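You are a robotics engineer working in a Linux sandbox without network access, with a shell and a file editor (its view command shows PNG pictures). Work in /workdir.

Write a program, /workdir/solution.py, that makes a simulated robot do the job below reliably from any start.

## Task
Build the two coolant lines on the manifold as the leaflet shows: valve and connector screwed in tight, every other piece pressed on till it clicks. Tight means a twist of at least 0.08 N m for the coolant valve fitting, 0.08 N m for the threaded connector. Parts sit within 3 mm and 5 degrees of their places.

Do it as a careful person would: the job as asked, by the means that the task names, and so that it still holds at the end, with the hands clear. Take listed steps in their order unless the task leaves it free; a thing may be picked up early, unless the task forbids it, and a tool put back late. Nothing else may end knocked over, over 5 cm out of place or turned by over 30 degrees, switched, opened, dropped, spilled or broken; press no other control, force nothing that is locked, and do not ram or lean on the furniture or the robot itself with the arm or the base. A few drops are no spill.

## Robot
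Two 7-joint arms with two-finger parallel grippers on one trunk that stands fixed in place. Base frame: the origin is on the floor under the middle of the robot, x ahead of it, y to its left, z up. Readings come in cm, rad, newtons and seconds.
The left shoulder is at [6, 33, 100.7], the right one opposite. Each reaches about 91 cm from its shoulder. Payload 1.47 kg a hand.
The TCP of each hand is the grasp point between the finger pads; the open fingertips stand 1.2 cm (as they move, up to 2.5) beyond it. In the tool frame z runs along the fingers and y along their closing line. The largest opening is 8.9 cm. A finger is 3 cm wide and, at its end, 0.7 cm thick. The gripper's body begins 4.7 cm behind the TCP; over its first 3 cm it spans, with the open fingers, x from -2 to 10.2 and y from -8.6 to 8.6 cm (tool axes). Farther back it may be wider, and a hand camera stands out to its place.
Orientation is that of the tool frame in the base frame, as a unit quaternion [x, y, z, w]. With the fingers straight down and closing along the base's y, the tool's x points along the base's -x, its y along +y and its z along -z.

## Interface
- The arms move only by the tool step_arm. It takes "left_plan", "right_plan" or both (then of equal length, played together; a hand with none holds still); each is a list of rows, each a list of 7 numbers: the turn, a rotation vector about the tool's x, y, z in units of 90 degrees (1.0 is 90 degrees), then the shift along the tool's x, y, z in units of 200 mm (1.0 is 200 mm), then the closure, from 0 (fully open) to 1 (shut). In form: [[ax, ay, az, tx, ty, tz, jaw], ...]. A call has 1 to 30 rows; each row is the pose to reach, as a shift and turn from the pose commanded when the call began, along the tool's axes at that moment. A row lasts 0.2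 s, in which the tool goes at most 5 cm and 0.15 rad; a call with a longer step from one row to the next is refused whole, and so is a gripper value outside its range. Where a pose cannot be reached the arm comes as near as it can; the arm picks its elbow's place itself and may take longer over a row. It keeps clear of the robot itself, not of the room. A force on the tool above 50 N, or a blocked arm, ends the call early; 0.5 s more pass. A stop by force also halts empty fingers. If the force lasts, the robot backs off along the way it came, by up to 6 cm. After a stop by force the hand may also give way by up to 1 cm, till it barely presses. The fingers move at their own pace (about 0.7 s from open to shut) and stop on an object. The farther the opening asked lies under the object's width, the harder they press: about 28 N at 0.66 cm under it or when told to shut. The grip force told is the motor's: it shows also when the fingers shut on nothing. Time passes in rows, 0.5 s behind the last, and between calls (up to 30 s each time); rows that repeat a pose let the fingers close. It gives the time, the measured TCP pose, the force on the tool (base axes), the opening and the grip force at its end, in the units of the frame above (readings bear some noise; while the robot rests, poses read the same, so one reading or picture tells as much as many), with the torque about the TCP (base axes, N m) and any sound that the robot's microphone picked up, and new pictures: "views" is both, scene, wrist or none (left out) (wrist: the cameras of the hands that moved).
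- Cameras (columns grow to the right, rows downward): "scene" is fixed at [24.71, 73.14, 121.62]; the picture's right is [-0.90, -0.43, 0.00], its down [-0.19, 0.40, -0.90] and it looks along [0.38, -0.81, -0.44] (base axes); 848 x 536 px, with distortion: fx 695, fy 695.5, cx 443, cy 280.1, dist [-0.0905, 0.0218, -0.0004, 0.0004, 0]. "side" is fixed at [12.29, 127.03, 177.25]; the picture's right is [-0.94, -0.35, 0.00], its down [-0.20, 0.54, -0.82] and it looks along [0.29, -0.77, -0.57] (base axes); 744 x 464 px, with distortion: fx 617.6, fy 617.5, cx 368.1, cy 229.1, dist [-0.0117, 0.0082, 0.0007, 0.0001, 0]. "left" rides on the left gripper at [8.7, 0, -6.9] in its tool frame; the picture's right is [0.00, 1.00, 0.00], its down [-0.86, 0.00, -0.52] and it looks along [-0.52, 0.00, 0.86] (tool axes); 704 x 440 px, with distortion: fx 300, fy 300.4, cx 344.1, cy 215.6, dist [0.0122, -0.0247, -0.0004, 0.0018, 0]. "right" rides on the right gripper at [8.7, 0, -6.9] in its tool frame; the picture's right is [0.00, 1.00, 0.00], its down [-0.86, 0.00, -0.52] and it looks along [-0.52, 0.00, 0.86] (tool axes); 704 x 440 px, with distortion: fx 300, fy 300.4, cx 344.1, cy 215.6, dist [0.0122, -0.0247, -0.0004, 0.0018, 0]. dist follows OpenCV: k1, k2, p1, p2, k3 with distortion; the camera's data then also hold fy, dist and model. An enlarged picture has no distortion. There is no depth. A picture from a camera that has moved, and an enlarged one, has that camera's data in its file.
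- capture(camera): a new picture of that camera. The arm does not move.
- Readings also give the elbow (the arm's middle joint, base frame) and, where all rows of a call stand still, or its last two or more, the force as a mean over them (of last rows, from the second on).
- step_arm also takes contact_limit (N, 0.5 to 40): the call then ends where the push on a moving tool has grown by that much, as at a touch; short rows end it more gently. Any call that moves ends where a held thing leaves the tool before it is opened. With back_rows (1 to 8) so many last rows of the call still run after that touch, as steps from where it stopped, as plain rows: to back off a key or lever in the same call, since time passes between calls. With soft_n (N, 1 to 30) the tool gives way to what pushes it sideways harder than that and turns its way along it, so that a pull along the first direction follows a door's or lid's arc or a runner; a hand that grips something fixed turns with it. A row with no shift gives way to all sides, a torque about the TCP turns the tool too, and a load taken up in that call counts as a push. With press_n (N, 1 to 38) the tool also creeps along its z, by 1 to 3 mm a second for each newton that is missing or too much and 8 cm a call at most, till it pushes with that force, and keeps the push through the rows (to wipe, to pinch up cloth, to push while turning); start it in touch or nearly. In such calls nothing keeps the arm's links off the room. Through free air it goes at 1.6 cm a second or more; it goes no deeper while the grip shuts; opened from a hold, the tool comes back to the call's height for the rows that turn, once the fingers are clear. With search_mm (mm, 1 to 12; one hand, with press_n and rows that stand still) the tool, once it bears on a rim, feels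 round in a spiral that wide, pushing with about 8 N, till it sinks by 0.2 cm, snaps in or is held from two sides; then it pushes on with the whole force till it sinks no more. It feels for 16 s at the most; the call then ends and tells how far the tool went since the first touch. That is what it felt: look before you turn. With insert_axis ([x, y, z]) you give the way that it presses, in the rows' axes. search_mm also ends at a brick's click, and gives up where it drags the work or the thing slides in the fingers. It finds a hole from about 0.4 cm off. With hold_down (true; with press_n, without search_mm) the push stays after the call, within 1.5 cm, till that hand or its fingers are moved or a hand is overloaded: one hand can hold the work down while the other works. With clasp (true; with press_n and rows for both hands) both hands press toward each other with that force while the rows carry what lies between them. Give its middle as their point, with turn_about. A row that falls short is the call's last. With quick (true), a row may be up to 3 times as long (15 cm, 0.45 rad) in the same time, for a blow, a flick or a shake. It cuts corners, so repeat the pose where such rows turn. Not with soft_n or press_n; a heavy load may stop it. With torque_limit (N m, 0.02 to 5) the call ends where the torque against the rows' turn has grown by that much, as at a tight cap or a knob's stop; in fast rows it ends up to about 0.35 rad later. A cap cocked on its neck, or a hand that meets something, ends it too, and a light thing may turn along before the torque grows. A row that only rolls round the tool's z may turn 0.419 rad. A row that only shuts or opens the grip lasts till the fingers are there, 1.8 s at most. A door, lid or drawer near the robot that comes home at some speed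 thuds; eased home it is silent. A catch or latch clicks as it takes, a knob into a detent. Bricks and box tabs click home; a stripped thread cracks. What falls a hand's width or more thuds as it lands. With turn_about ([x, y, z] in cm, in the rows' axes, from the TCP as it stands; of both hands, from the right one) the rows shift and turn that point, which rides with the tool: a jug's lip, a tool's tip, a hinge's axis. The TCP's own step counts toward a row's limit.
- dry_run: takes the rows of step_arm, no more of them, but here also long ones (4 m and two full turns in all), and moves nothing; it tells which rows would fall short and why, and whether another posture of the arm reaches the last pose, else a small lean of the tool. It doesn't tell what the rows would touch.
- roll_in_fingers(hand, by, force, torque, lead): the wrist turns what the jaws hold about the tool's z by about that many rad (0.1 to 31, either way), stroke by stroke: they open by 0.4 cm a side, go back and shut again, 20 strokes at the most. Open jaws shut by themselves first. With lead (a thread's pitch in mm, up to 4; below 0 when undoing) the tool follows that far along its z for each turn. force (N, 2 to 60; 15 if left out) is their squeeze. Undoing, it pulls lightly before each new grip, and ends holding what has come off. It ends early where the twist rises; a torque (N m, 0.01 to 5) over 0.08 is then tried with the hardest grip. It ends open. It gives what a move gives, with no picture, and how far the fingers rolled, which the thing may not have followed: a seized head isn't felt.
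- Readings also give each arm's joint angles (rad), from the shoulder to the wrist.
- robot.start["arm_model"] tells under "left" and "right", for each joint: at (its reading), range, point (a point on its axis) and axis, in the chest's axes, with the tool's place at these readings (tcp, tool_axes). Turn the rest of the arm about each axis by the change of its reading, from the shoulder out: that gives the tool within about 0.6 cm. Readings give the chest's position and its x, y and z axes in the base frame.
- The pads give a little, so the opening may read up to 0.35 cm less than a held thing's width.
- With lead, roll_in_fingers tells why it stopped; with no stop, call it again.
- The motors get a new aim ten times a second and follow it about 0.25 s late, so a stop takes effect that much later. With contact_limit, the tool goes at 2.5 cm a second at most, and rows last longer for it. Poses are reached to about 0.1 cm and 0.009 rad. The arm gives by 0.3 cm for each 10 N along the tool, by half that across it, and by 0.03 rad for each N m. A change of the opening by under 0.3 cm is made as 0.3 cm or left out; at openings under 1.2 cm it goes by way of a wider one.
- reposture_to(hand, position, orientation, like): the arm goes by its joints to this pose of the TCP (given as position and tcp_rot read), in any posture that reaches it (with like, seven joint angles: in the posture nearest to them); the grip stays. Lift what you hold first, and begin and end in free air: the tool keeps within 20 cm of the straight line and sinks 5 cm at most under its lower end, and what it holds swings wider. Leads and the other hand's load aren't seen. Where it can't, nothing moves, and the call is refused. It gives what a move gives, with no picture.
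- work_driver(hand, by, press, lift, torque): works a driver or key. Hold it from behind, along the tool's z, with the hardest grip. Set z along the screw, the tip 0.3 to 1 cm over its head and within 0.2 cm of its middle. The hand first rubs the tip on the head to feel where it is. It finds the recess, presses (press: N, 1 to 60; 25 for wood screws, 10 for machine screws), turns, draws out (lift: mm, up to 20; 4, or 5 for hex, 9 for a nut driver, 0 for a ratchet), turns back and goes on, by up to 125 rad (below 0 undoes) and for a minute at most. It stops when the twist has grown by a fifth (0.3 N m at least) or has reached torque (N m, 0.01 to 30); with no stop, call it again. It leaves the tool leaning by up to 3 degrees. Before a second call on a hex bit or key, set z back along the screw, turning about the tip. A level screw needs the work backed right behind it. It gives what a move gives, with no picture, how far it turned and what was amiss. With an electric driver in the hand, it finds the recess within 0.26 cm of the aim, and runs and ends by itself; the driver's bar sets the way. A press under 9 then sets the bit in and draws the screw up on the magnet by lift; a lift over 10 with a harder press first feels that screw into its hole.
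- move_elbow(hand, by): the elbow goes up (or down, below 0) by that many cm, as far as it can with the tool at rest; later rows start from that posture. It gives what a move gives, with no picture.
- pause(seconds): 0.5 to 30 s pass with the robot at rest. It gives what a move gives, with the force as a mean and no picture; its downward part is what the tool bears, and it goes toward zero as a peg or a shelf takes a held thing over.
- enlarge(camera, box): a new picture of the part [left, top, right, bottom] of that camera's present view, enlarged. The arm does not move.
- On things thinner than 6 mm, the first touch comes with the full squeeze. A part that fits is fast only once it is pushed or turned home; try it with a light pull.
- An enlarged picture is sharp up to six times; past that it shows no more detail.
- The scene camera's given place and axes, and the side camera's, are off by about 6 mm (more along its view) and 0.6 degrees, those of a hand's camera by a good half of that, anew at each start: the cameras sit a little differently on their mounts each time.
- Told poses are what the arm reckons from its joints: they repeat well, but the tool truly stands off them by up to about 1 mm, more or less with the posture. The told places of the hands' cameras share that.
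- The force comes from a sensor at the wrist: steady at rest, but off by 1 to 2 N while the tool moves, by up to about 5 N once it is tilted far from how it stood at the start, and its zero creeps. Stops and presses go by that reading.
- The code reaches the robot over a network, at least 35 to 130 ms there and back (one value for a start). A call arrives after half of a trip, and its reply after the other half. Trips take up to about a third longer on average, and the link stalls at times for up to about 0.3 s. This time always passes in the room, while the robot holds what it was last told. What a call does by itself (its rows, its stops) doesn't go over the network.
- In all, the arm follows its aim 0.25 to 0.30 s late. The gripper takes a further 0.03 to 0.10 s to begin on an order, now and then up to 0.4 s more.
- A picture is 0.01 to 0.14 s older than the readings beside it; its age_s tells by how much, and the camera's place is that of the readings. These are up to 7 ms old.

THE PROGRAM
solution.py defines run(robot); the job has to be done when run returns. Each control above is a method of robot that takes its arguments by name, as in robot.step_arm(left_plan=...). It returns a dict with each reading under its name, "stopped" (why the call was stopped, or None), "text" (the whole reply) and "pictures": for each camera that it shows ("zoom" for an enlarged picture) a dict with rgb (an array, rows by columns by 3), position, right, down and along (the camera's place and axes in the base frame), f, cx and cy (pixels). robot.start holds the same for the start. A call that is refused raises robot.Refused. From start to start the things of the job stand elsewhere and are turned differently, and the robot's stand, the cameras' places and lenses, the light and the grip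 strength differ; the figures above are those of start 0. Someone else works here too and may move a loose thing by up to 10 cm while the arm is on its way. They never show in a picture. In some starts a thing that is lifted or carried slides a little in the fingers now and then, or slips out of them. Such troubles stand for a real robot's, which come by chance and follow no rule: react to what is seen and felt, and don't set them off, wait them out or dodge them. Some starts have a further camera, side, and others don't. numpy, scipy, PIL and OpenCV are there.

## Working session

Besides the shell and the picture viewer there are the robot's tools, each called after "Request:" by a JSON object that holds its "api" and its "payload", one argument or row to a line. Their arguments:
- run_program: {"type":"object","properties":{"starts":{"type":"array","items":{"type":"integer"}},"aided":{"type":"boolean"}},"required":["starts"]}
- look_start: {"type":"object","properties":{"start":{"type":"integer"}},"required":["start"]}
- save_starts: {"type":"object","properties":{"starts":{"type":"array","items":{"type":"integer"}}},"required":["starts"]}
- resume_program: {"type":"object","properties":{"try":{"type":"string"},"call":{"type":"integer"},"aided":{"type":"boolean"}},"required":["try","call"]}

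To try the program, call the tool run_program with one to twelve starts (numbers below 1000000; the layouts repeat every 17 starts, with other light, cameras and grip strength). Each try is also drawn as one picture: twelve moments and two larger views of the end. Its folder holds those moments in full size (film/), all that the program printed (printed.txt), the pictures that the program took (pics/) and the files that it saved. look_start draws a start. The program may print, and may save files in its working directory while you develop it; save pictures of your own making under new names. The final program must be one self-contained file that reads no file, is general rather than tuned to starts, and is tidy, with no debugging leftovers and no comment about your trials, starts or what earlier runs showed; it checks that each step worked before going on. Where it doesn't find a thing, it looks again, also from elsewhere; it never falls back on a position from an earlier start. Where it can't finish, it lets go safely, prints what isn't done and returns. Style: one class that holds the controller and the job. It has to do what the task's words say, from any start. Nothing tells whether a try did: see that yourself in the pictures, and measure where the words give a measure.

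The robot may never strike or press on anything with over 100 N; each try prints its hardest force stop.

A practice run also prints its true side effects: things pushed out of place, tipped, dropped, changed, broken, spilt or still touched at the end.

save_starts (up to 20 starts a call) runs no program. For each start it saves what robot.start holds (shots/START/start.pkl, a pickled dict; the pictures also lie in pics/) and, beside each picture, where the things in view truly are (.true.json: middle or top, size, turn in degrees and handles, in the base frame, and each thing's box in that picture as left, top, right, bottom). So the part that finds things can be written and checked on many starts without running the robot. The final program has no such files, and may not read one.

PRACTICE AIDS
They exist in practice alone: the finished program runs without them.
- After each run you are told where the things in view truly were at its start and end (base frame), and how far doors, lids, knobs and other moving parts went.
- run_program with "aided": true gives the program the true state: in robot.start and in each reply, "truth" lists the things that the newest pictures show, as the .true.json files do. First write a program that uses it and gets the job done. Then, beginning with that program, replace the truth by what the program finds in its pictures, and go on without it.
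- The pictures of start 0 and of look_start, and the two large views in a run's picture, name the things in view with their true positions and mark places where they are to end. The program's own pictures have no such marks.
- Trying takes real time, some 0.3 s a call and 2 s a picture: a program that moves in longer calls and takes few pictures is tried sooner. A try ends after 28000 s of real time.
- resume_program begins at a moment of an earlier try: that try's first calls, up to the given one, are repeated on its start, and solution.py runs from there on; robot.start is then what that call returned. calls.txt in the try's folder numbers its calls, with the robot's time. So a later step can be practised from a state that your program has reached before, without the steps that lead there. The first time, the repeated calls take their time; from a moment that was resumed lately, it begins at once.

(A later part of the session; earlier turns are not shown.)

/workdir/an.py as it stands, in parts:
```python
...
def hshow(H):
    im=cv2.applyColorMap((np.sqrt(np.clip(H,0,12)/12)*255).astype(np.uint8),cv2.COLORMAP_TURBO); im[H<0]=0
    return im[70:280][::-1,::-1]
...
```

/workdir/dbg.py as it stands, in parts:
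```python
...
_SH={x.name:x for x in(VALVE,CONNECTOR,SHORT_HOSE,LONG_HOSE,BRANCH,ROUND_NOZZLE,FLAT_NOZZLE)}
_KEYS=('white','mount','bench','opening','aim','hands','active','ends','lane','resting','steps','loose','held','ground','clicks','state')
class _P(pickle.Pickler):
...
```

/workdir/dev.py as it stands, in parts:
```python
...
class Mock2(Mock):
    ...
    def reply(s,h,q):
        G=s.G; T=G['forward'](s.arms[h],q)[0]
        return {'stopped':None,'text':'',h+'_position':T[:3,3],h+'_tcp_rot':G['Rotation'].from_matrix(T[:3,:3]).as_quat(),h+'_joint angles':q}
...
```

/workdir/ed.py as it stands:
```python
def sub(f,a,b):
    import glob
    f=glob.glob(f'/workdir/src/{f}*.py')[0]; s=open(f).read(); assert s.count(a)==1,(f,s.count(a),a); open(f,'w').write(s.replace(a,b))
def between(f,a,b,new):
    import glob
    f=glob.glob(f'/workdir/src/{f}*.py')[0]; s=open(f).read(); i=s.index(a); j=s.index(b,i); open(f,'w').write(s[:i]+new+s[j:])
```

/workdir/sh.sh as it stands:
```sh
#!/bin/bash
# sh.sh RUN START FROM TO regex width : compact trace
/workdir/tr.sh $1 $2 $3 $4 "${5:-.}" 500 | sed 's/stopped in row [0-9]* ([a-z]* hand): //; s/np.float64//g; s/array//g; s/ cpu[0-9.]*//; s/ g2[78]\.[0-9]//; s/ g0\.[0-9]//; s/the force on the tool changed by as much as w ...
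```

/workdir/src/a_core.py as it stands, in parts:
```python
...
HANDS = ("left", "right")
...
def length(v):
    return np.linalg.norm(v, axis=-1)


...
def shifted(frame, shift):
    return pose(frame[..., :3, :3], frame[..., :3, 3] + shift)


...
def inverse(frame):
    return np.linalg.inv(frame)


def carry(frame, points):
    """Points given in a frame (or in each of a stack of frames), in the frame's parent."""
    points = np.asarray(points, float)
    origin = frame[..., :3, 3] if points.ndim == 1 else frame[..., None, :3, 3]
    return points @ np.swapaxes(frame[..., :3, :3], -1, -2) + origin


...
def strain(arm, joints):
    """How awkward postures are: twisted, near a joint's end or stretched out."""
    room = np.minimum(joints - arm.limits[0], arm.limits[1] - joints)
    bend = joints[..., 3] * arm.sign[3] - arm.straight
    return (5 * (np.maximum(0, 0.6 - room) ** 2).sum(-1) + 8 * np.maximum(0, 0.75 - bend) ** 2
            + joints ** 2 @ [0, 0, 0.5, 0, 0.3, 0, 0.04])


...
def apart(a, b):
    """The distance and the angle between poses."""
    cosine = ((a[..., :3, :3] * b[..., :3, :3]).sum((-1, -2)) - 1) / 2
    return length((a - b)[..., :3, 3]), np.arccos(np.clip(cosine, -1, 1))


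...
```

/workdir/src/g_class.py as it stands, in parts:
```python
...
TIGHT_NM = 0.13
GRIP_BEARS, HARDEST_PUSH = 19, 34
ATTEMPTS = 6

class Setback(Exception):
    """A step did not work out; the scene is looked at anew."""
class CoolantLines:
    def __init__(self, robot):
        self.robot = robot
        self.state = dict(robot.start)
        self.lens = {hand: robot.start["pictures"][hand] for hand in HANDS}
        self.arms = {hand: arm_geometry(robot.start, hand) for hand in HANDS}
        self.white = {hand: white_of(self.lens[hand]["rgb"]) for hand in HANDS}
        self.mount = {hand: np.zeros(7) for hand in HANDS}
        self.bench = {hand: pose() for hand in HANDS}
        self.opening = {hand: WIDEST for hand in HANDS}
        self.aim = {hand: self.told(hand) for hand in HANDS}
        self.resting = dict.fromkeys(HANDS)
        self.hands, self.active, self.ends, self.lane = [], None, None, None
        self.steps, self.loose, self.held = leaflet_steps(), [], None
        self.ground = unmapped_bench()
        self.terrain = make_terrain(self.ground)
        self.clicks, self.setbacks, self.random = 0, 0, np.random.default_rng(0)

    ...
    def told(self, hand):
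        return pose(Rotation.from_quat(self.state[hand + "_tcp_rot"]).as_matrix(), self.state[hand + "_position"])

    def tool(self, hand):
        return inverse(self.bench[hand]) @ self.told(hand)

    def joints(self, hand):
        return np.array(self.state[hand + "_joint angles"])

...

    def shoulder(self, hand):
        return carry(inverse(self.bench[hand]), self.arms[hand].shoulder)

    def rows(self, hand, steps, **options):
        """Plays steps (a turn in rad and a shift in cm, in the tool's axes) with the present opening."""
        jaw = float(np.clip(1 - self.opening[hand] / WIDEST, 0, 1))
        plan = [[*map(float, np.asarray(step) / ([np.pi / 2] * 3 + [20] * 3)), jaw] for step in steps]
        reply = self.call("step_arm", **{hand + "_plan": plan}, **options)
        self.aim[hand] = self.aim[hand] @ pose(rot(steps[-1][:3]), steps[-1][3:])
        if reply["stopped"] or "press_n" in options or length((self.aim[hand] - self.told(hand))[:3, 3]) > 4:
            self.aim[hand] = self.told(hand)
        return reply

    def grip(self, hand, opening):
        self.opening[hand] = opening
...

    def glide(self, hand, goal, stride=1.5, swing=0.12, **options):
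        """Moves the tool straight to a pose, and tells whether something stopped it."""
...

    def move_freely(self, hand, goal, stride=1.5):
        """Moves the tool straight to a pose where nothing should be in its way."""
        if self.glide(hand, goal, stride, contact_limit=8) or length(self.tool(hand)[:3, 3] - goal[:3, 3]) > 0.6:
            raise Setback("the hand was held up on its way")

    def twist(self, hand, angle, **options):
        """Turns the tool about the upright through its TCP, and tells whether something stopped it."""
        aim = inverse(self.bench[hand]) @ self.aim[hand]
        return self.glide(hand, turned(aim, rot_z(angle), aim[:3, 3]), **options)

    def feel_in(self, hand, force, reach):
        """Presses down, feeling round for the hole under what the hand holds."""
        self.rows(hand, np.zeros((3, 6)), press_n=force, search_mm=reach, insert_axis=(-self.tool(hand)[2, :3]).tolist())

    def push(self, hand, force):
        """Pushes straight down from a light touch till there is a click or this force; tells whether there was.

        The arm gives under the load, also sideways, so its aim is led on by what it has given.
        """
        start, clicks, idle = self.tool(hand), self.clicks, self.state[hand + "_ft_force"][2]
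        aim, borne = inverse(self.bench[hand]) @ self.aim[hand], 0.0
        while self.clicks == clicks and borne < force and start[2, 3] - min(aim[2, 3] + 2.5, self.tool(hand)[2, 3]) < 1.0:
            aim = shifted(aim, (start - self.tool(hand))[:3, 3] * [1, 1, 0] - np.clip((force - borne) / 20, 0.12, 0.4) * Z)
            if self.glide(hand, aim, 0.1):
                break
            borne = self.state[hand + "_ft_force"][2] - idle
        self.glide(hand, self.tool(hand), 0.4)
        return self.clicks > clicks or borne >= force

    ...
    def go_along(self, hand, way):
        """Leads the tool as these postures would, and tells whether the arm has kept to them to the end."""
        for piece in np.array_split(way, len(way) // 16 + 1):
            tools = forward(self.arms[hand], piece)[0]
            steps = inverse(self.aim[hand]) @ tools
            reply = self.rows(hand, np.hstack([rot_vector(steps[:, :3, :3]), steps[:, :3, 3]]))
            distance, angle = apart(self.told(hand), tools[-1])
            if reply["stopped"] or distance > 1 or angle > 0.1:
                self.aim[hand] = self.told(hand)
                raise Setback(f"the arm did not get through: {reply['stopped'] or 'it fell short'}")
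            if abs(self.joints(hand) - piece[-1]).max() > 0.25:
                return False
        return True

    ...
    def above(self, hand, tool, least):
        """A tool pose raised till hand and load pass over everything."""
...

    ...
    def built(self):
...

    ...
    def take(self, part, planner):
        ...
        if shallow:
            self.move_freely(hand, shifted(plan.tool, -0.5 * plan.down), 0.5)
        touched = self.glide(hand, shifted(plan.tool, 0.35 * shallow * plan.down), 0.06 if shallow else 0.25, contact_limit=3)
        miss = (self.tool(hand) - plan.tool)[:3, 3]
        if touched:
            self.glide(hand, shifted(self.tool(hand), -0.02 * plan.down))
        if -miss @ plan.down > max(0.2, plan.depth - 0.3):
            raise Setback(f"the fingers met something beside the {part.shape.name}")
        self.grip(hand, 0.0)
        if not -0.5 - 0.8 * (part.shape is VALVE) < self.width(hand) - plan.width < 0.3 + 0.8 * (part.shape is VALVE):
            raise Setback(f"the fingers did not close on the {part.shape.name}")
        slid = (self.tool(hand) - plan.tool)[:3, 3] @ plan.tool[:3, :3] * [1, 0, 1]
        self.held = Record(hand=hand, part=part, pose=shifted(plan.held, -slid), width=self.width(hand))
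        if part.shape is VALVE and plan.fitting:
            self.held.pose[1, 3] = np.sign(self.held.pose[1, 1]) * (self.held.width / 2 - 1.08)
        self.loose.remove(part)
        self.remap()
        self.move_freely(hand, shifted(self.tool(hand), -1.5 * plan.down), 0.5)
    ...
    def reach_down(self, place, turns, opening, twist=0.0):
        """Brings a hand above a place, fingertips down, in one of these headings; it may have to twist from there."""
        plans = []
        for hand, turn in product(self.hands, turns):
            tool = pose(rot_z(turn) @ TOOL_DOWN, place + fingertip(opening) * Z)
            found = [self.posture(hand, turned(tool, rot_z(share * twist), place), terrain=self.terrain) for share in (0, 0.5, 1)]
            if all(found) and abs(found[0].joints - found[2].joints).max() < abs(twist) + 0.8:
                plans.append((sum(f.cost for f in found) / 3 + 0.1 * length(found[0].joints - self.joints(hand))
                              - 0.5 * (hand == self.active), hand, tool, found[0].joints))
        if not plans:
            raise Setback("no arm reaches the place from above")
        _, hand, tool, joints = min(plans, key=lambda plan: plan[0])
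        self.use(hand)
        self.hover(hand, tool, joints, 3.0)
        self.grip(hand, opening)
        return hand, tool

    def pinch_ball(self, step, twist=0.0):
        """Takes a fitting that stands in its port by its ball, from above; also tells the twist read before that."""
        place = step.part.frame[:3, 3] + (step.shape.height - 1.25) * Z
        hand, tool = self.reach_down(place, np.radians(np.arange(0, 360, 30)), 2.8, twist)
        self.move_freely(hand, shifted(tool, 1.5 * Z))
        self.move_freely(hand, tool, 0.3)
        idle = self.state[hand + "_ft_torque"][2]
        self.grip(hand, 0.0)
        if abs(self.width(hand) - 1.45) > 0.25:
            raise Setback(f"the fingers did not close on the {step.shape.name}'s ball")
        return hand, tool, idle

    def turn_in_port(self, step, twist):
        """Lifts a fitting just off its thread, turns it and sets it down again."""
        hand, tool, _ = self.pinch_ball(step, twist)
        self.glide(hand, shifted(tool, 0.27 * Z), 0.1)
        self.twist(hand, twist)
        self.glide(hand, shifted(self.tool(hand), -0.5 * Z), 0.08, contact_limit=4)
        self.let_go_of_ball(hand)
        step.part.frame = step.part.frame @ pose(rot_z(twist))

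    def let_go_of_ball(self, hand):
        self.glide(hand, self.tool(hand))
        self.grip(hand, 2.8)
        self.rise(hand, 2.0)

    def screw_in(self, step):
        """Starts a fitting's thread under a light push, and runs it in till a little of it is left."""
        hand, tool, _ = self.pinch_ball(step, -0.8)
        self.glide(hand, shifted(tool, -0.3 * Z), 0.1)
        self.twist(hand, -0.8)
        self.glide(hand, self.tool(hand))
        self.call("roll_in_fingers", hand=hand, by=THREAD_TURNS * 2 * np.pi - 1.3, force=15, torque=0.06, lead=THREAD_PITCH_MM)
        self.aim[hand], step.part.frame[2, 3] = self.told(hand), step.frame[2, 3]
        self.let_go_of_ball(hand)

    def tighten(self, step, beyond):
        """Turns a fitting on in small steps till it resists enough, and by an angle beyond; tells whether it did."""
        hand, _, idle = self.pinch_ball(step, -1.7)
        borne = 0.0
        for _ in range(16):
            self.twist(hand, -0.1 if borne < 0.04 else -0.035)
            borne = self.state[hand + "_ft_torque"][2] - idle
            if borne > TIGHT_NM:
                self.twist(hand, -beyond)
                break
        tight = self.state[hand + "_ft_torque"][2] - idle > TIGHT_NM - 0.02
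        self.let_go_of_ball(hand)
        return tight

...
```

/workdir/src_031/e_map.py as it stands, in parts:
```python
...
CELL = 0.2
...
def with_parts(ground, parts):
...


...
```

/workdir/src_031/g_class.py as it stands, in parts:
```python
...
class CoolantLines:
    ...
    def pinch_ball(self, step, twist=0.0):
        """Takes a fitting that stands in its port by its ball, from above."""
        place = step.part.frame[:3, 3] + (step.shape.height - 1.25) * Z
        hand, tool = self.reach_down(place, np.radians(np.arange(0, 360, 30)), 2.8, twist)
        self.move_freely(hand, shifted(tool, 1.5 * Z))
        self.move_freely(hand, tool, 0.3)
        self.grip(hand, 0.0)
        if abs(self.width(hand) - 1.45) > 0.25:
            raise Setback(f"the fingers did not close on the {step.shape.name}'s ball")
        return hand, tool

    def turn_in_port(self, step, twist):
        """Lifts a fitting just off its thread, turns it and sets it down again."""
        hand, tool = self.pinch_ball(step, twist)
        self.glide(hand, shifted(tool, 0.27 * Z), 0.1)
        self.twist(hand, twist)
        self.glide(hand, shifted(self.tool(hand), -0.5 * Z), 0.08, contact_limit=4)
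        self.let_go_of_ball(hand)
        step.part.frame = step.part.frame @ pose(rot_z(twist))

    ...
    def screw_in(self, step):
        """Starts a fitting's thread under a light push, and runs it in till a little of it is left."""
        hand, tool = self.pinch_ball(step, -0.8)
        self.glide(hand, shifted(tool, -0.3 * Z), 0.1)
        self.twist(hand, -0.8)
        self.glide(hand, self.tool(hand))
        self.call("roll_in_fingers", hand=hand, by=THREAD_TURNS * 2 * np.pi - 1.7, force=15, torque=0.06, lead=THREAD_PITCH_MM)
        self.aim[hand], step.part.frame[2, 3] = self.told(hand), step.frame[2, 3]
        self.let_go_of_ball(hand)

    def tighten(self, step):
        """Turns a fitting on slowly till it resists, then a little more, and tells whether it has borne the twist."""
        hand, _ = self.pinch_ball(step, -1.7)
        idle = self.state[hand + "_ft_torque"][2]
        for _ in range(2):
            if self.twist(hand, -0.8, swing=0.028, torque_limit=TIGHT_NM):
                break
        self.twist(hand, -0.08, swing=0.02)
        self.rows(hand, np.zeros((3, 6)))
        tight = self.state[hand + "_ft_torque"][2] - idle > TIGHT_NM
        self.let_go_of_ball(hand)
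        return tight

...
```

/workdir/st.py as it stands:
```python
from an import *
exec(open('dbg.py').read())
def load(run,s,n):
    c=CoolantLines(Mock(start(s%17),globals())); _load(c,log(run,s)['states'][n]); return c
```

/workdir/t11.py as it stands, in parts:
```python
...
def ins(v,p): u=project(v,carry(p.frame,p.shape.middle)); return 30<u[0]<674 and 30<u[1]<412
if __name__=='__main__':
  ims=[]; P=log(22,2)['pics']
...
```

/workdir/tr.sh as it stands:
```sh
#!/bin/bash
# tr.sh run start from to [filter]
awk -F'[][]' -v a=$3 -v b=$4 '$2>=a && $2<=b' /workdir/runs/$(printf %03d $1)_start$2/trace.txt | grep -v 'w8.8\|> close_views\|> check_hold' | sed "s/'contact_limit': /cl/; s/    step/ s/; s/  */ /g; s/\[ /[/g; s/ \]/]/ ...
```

```bash
cd /workdir && grep -h -B1 -A1 STRAY runs/037_start[24]/trace.txt | sed 's/  */ /g; s/aim-p.*q\[/q[/' | cut -c1-130 | head -40; ./sh.sh 37 4 370 480 '>|<|!!|pinch' 190 | grep -v close_v
```

```text
[60] step l p[-8.18 6.63 13.99] F[-0. 0.1 0.3] Tz0.0 w8.88 g0.0 q[ 0.93 0.3 -0.63 2.39 -0.93 -0.33 -0.71]
[62] go l n19 STRAYED p[-10.97 32.86 16.7 ] q[-0.42 -0.12 0.34 2.8 -0.32 -0.26 -0.52] dq0.42
[63] go l n1 p[-10.96 32.87 16.73] q[-0.42 -0.12 0.34 2.8 -0.32 -0.26 -0.52] dq0.01
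--
[138] step l p[-9.78 33.5 14.01] F[-0.1 -0. -0.1] Tz0.0 w8.88 g0.1 q[ 0.81 0.05 -0.87 2.77 -0.18 -0.38 -0.63]
[139] go l n10 STRAYED p[-10.37 29.53 17.44] q[-0.21 -0.12 0.29 2.53 0.08 0.38 -0.05] dq0.83
[140] go l n1 p[-10.32 29.56 17.41] q[-0.21 -0.12 0.29 2.53 0.08 0.38 -0.05] dq0.01
--
[582] step l p[-30.74 40.49 30.83] F[ 0.3 -0.1 -0.4] Tz0.01 w8.88 g0.0 q[-0.06 -0.75 -0.17 2.48 -0.12 1.41 1.33]
[584] go l n28 STRAYED p[-8.44 15.46 13.74] q[ 0.74 0.17 -0.51 2.6 -0.46 -0.33 -0.39] dq0.25
[585] go l n1 p[-8.46 15.47 13.8 ] q[ 0.74 0.17 -0.51 2.6 -0.46 -0.33 -0.39] dq0.05
--
[596] step l p[-9.89 28.71 17.15] F[ 0. 0. -0.1] Tz0.01 w8.88 g0.1 q[ 0.41 -0.1 -0.33 2.51 -0.14 0.39 0.19]
[597] go l n9 STRAYED p[-9.3 33.06 13.81] q[ 0.76 0.07 -0.85 2.75 -0.31 -0.36 -0.53] dq0.55
[598] go l n2 p[-9.28 33.11 13.77] q[ 0.76 0.08 -0.85 2.74 -0.3 -0.36 -0.53] dq0.09
--
[647] step l p[-30.71 40.5 30.8 ] F[-0.2 0.5 -0.5] Tz0.01 w8.88 g0.0 q[ 0.03 -0.76 -0.24 2.48 -0.16 1.42 1.38]
[649] go l n28 STRAYED p[-8.42 15.48 13.82] q[ 0.92 0.2 -0.74 2.57 -0.69 -0.35 -0.17] dq0.38
[650] go l n1 p[-8.45 15.48 13.82] q[ 0.93 0.2 -0.74 2.57 -0.68 -0.35 -0.17] dq0.07
--
[661] step l p[-9.91 28.67 17.12] F[-0. 0.1 -0.1] Tz0.0 w8.88 g0.1 q[ 0.6 -0.1 -0.52 2.51 -0.19 0.39 0.23]
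[662] go l n9 STRAYED p[-9.28 33.21 13.74] q[-0.98 0.1 1.03 2.75 0.27 -0.37 -1.05] dq1.51
[663] go l n4 p[-9.26 33.2 13.78] q[-0.95 0.09 1.01 2.75 0.27 -0.36 -1.05] dq0.10
--
[665] > close_views right
[666] go l n27 STRAYED p[-15.22 39.61 18.55] q[-0.98 -0.39 0.74 2.63 1.03 0.62 -0.66] dq1.42
[667] go l n13 p[-30.7 40.46 30.8 ] q[-1.25 -0.98 0.61 2.45 0.5 1.58 0.62] dq0.02
--
[215] step r p[ 0.96 0.09 12.4 ] F[ 0.5 0.21 -0.1 ] Tz0.05 w8.89 g0.1 q[ 0.36 0.12 -0.59 2.77 -0.42 -0.45 -2.09]
[216] go r n28 STRAYED p[ 1.01 -17.15 10.29] q[-0.7 -0.11 -0.01 2.88 -0.96 -0.16 -0.95] dq0.88
[217] go r n13 p[ 1.13 -32.78 8.35] q[-0.82 -0.05 -0.06 2.65 0. 0.54 -0.88] dq0.16
--
[366] step r p[-0.05 -3.6 14.64] F[ 0.21 0.35 -0.1 ] Tz0.02 w8.89 g0.1 q[-0.69 0.59 0.79 1.73 2.66 -1.03 -1.56]
[368] go r n45 STRAYED p[ 4.83 7.73 19.39] q[-0.85 0.07 0.86 2.39 0.56 0.12 -1.64] dq1.45
[369] go r n12 p[-0.49 -3.11 15.44] q[-0.68 0.11 0.87 2.33 -0.93 1.06 -0.86] dq0.06
[372] < examine short hose {'score': 0.701, 'aside': 0.049, 'high': 0.059, 'tilt': 0.002, 'twist': 2.821}
[372] > carry_out branch
[372] > take branch
[372] fitting_pinch None
[372] > relocate branch
[372] > handy_places branch
[372] < handy_places branch [(([-7.2, -18. , 0.]), (3.1)), (([-7.2, -18. , 0.]), (4.7)), (([-7.2, -18. , 0.]), (3.9)), (([3.4, 16.6, 1.]), (0.8))]
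[372] > take branch
[372] moving_pinch right merit2.10 val1.85 w1.50 d0.57 z[-0.05 -0.34 -0.94] axis[-0.91 0. 0.42] foot[4.47 2. 0.17]
[381] moving_pinch right merit1.97 val2.00 w1.50 d0.52 z[-0.04 -0.34 -0.94] axis[-0.91 0. 0.42] foot[4.52 2. 0.3]
[392] < check_hold axis[-0.91 0. 0.42] x[0. 1. -0.] foot[4.5 2. 0.24]
[392] > lay_down 
[392] !! Setback: the arm cannot get above the place.
[392] > recover 
[393] > lay_down 
[400] > survey 
[440] < survey [('bra', 0.9), ('fla', 0.92), ('rou', 0.93), ('rou', 0.93), ('lon', 0.88)]
[440] > carry_out branch
[440] > take branch
[440] fitting_pinch right merit2.48 val2.67 w5.50 d0.70 z[0. 0. -1.] axis[-1. 0. 0.09] foot[4.21 0. 1.11]
[447] fitting_pinch right merit2.64 val2.85 w5.50 d0.71 z[-0. -0. -1.] axis[-1. 0. 0.08] foot[4.21 0. 1.12]
[457] < check_hold axis[-1. 0. 0.08] x[-0. 1. 0.] foot[4.21 0. 1.1]
[457] > set_on branch
[462] < check_hold axis[-1. 0. 0.08] x[-0. 1. 0.] foot[4.21 0. 1.1]
[471] > examine branch
[477] < examine branch {'score': 0.727, 'aside': 0.023, 'high': 0.066, 'tilt': 0.013, 'twist': -3.141}
[477] > carry_out round nozzle
[477] > take round nozzle
[477] fitting_pinch None
[477] > take round nozzle
[477] fitting_pinch None
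[477] > relocate round nozzle
[477] > handy_places round nozzle
[477] < handy_places round nozzle [(([3.2, 16.6, 1.]), (0.0)), (([3.2, 16.6, 1.]), (3.1)), (([3.2, 16.6, 1.]), (1.6)), (([3.2, 16.6, 1.]), (4.7))]
[477] > take round nozzle
[477] moving_pinch None
[477] !! Setback: the fingers cannot get at the round nozzle.
[477] > recover 
[478] > survey 
```

```bash
cd /workdir && python - <<'E'
from ed import *
sub('g','''        """Moves the tool straight to a pose where nothing should be in its way."""
        if self.glide(hand, goal, stride, contact_limit=8) or length(self.tool(hand)[:3, 3] - goal[:3, 3]) > 0.6:
            raise Setback("the hand was held up on its way")
''','''        """Moves the tool straight to a pose where nothing should be in its way."""
        for _ in range(2):
            stopped = self.glide(hand, goal, stride, contact_limit=8)
            self.aim[hand], miss = self.told(hand), apart(self.tool(hand), goal)[0]
            if stopped or miss < 0.13:
                break
        if stopped or miss > 0.5:
            raise Setback("the hand was held up on its way")
        self.idle[hand] = self.wrench(hand)

    def relax(self, hand):
        """Gives way to what pushes on the tool, till little of that is left."""
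        self.glide(hand, self.tool(hand), 0.4)
        for _ in range(4):
            force = self.borne(hand)[:3]
            if length(force) < 3:
                break
            self.glide(hand, shifted(inverse(self.bench[hand]) @ self.aim[hand], force / ARM_STIFFNESS), 0.2)
        self.aim[hand] = self.told(hand)
''')
sub('g','''    def shoulder(self, hand):''','''    def wrench(self, hand):
        """The force and the torque on the tool as read, in the bench's axes."""
        return (np.array([self.state[hand + "_ft_force"], self.state[hand + "_ft_torque"]]) @ self.bench[hand][:3, :3]).ravel()

    def borne(self, hand):
        """How much force and torque have changed since the hand was last free."""
        return self.wrench(hand) - self.idle[hand]

    def shoulder(self, hand):''')
sub('g','''        self.resting = dict.fromkeys(HANDS)
        self.hands,''','''        self.idle = {hand: np.zeros(6) for hand in HANDS}
        self.resting = dict.fromkeys(HANDS)
        self.hands,''')
sub('g','''insert_axis=(-self.tool(hand)[2, :3]).tolist())
''','''insert_axis=(-self.tool(hand)[2, :3]).tolist())
        self.relax(hand)
''')
sub('g','''        start, clicks, idle = self.tool(hand), self.clicks, self.state[hand + "_ft_force"][2]
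''','''        start, clicks = self.tool(hand), self.clicks
''')
sub('g','''            borne = self.state[hand + "_ft_force"][2] - idle
        self.glide(hand, self.tool(hand), 0.4)
''','''            borne = self.borne(hand)[2]
        self.relax(hand)
''')
sub('g','''        if reply["stopped"] or "press_n" in options or length((self.aim[hand] - self.told(hand))[:3, 3]) > 4:''','''        if reply["stopped"] or "press_n" in options:''')
sub('g','GRIP_BEARS, HARDEST_PUSH = 19, 34\n','GRIP_BEARS, HARDEST_PUSH, ARM_STIFFNESS = 19, 34, 20\n')
sub('g','''            if reply["stopped"] or distance > 1 or angle > 0.1:
                self.aim[hand] = self.told(hand)
                raise''','''            self.aim[hand] = self.told(hand) if distance > 0.25 or angle > 0.03 else self.aim[hand]
            if reply["stopped"] or distance > 1 or angle > 0.1:
                raise''')
sub('g','len(way) // 16 + 1','len(way) // 13 + 1')
sub('g','''        hand, _, idle = self.pinch_ball(step, -1.7)
        borne = 0.0
        for _ in range(16):
            self.twist(hand, -0.1 if borne < 0.04 else -0.035)
            borne = self.state[hand + "_ft_torque"][2] - idle
            if borne > TIGHT_NM:
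                self.twist(hand, -beyond)
                break
        tight = self.state[hand + "_ft_torque"][2] - idle > TIGHT_NM - 0.02
''','''        hand, _ = self.pinch_ball(step, -1.7)
        for _ in range(16):
            self.twist(hand, -0.1 if self.borne(hand)[5] < 0.04 else -0.035)
            if self.borne(hand)[5] > TIGHT_NM:
                self.twist(hand, -beyond)
                break
        tight = self.borne(hand)[5] > TIGHT_NM - 0.02
''')
sub('g','''from above; also tells the twist read before that."""''','''from above."""''')
sub('g','''        idle = self.state[hand + "_ft_torque"][2]
        self.grip(hand, 0.0)
''','''        self.grip(hand, 0.0)
''')
sub('g','return hand, tool, idle','return hand, tool')
sub('g','hand, tool, _ = self.pinch_ball(step, twist)','hand, tool = self.pinch_ball(step, twist)')
sub('g','hand, tool, _ = self.pinch_ball(step, -0.8)','hand, tool = self.pinch_ball(step, -0.8)')
sub('g','''        self.glide(hand, self.tool(hand))
        self.grip(hand, 2.8)''','''        self.relax(hand)
        self.grip(hand, 2.8)''')
sub('a','''            + joints ** 2 @ [0, 0, 0.5, 0, 0.3, 0, 0.04])''','''            + joints ** 2 @ [0, 0, 0.5, 0, 0.3, 0, 0.04] + 1.5 * np.exp(-(joints[..., 1] ** 2 + joints[..., 5] ** 2) / 0.25))''')
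sub('a','twisted, near a joint\'s end or stretched out.','twisted, near a joint\'s end, stretched out or with too many axes in line.')
s=open('dbg.py').read().replace("'clicks','state')","'clicks','state','idle')"); open('dbg.py','w').write(s)
E
./sh.sh 37 4 90 260 'exam|turn_in|screw|tight' 140 | grep -v '> exam'; ./sh.sh 37 4 150 215 'Tz0\.[0-3]|roll' 100 | sed 's/F\[.*\] T/T/; s/aim.*//' | tail -22 | tr '\n' ' '
cat > mapv.py <<'E'
from st import *
def mapshow(c,extra=(),z=4):
    H=with_parts(c.ground,c.loose+c.built()); im=hshow(H); im=cv2.resize(im,None,fx=2,fy=2,interpolation=0).copy()
    for p in c.loose:
        m=carry(p.frame,p.shape.middle); u=(int((56-m[1])/CELL*2),int((26-m[0])/CELL*2)); cv2.putText(im,f"{p.shape.name[:3]}{m[0]:.0f},{m[1]:.0f}",(u[0]+10,u[1]),0,0.45,(255,255,255),1)
    return im
if __name__=='__main__':
    c=load(*map(int,sys.argv[1:4])); cv2.imwrite('v/a.png',mapshow(c))
E
python mapv.py 37 4 477
```

```text
[118] < examine valve {'score': 0.619, 'aside': 0.016, 'high': 0.516, 'tilt': 0.016, 'twist': -1.793}
[118] > turn_in_port valve
[134] < examine valve {'score': 0.513, 'aside': 0.062, 'high': 0.52, 'tilt': 0.003, 'twist': -0.039}
[134] > turn_in_port valve
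[151] < examine valve {'score': 0.443, 'aside': 0.046, 'high': 0.514, 'tilt': 0.004, 'twist': -0.047}
[151] > turn_in_port valve
[169] < examine valve {'score': 0.437, 'aside': 0.039, 'high': 0.508, 'tilt': 0.01, 'twist': 0.005}
[169] > screw_in valve
[181] > tighten valve
[209] < examine valve {'score': 0.468, 'aside': 0.065, 'high': 0.128, 'tilt': 0.019, 'twist': -0.213}
[214] < examine valve {'score': 0.442, 'aside': 0.052, 'high': 0.069, 'tilt': 0.019, 'twist': -0.201}
[180] s r p[0.01 3.64 9.5] Tz0.02 w2.83  [181] s r {cl8} p[-0.02 3.63 12.92] Tz0.01 w2.83  [183] s r p[0.04 3.63 12.83] Tz0.01 w2.83  [184] s r {cl8} p[0.01 3.58 10.76] Tz0.02 w2.83  [185] s r {cl8} p[0.03 3.59 9.26] Tz0.01 w2.83  [186] s r p[0.04 3.58 9.27] Tz0.01 w1.47  [187] s r p[0.04 3.58 9.27] Tz0.02 w1.47  [188] s r p[0.04 3.57 9.27] Tz0.03 w1.47  [189] s r p[0.04 3.57 9.27] Tz0.03 w1.47  [190] s r p[0.04 3.57 9.26] Tz0.05 w1.47  [191] s r p[0.04 3.57 9.26] Tz0.07 w1.47  [192] s r p[0.04 3.57 9.26] Tz0.08 w1.47  [193] s r p[0.04 3.57 9.26] Tz0.1 w1.47  [194] s r p[0.04 3.57 9.26] Tz0.11 w1.47  [195] s r p[0.04 3.57 9.26] Tz0.12 w1.47  [196] s r p[0.04 3.57 9.26] Tz0.12 w1.47  [197] s r p[0.04 3.57 9.26] Tz0.13 w1.47  [198] s r p[0.04 3.57 9.26] Tz0.15 w1.47  [199] s r p[0.04 3.57 9.26] Tz0.13 w1.47  [200] s r p[0.04 3.57 9.26] Tz0.1 w1.47  [201] s r p[0.04 3.57 9.26] Tz0.02 w2.83  [202] s r {cl8} p[0.04 3.54 12.82] Tz0.02 w2.83  
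```

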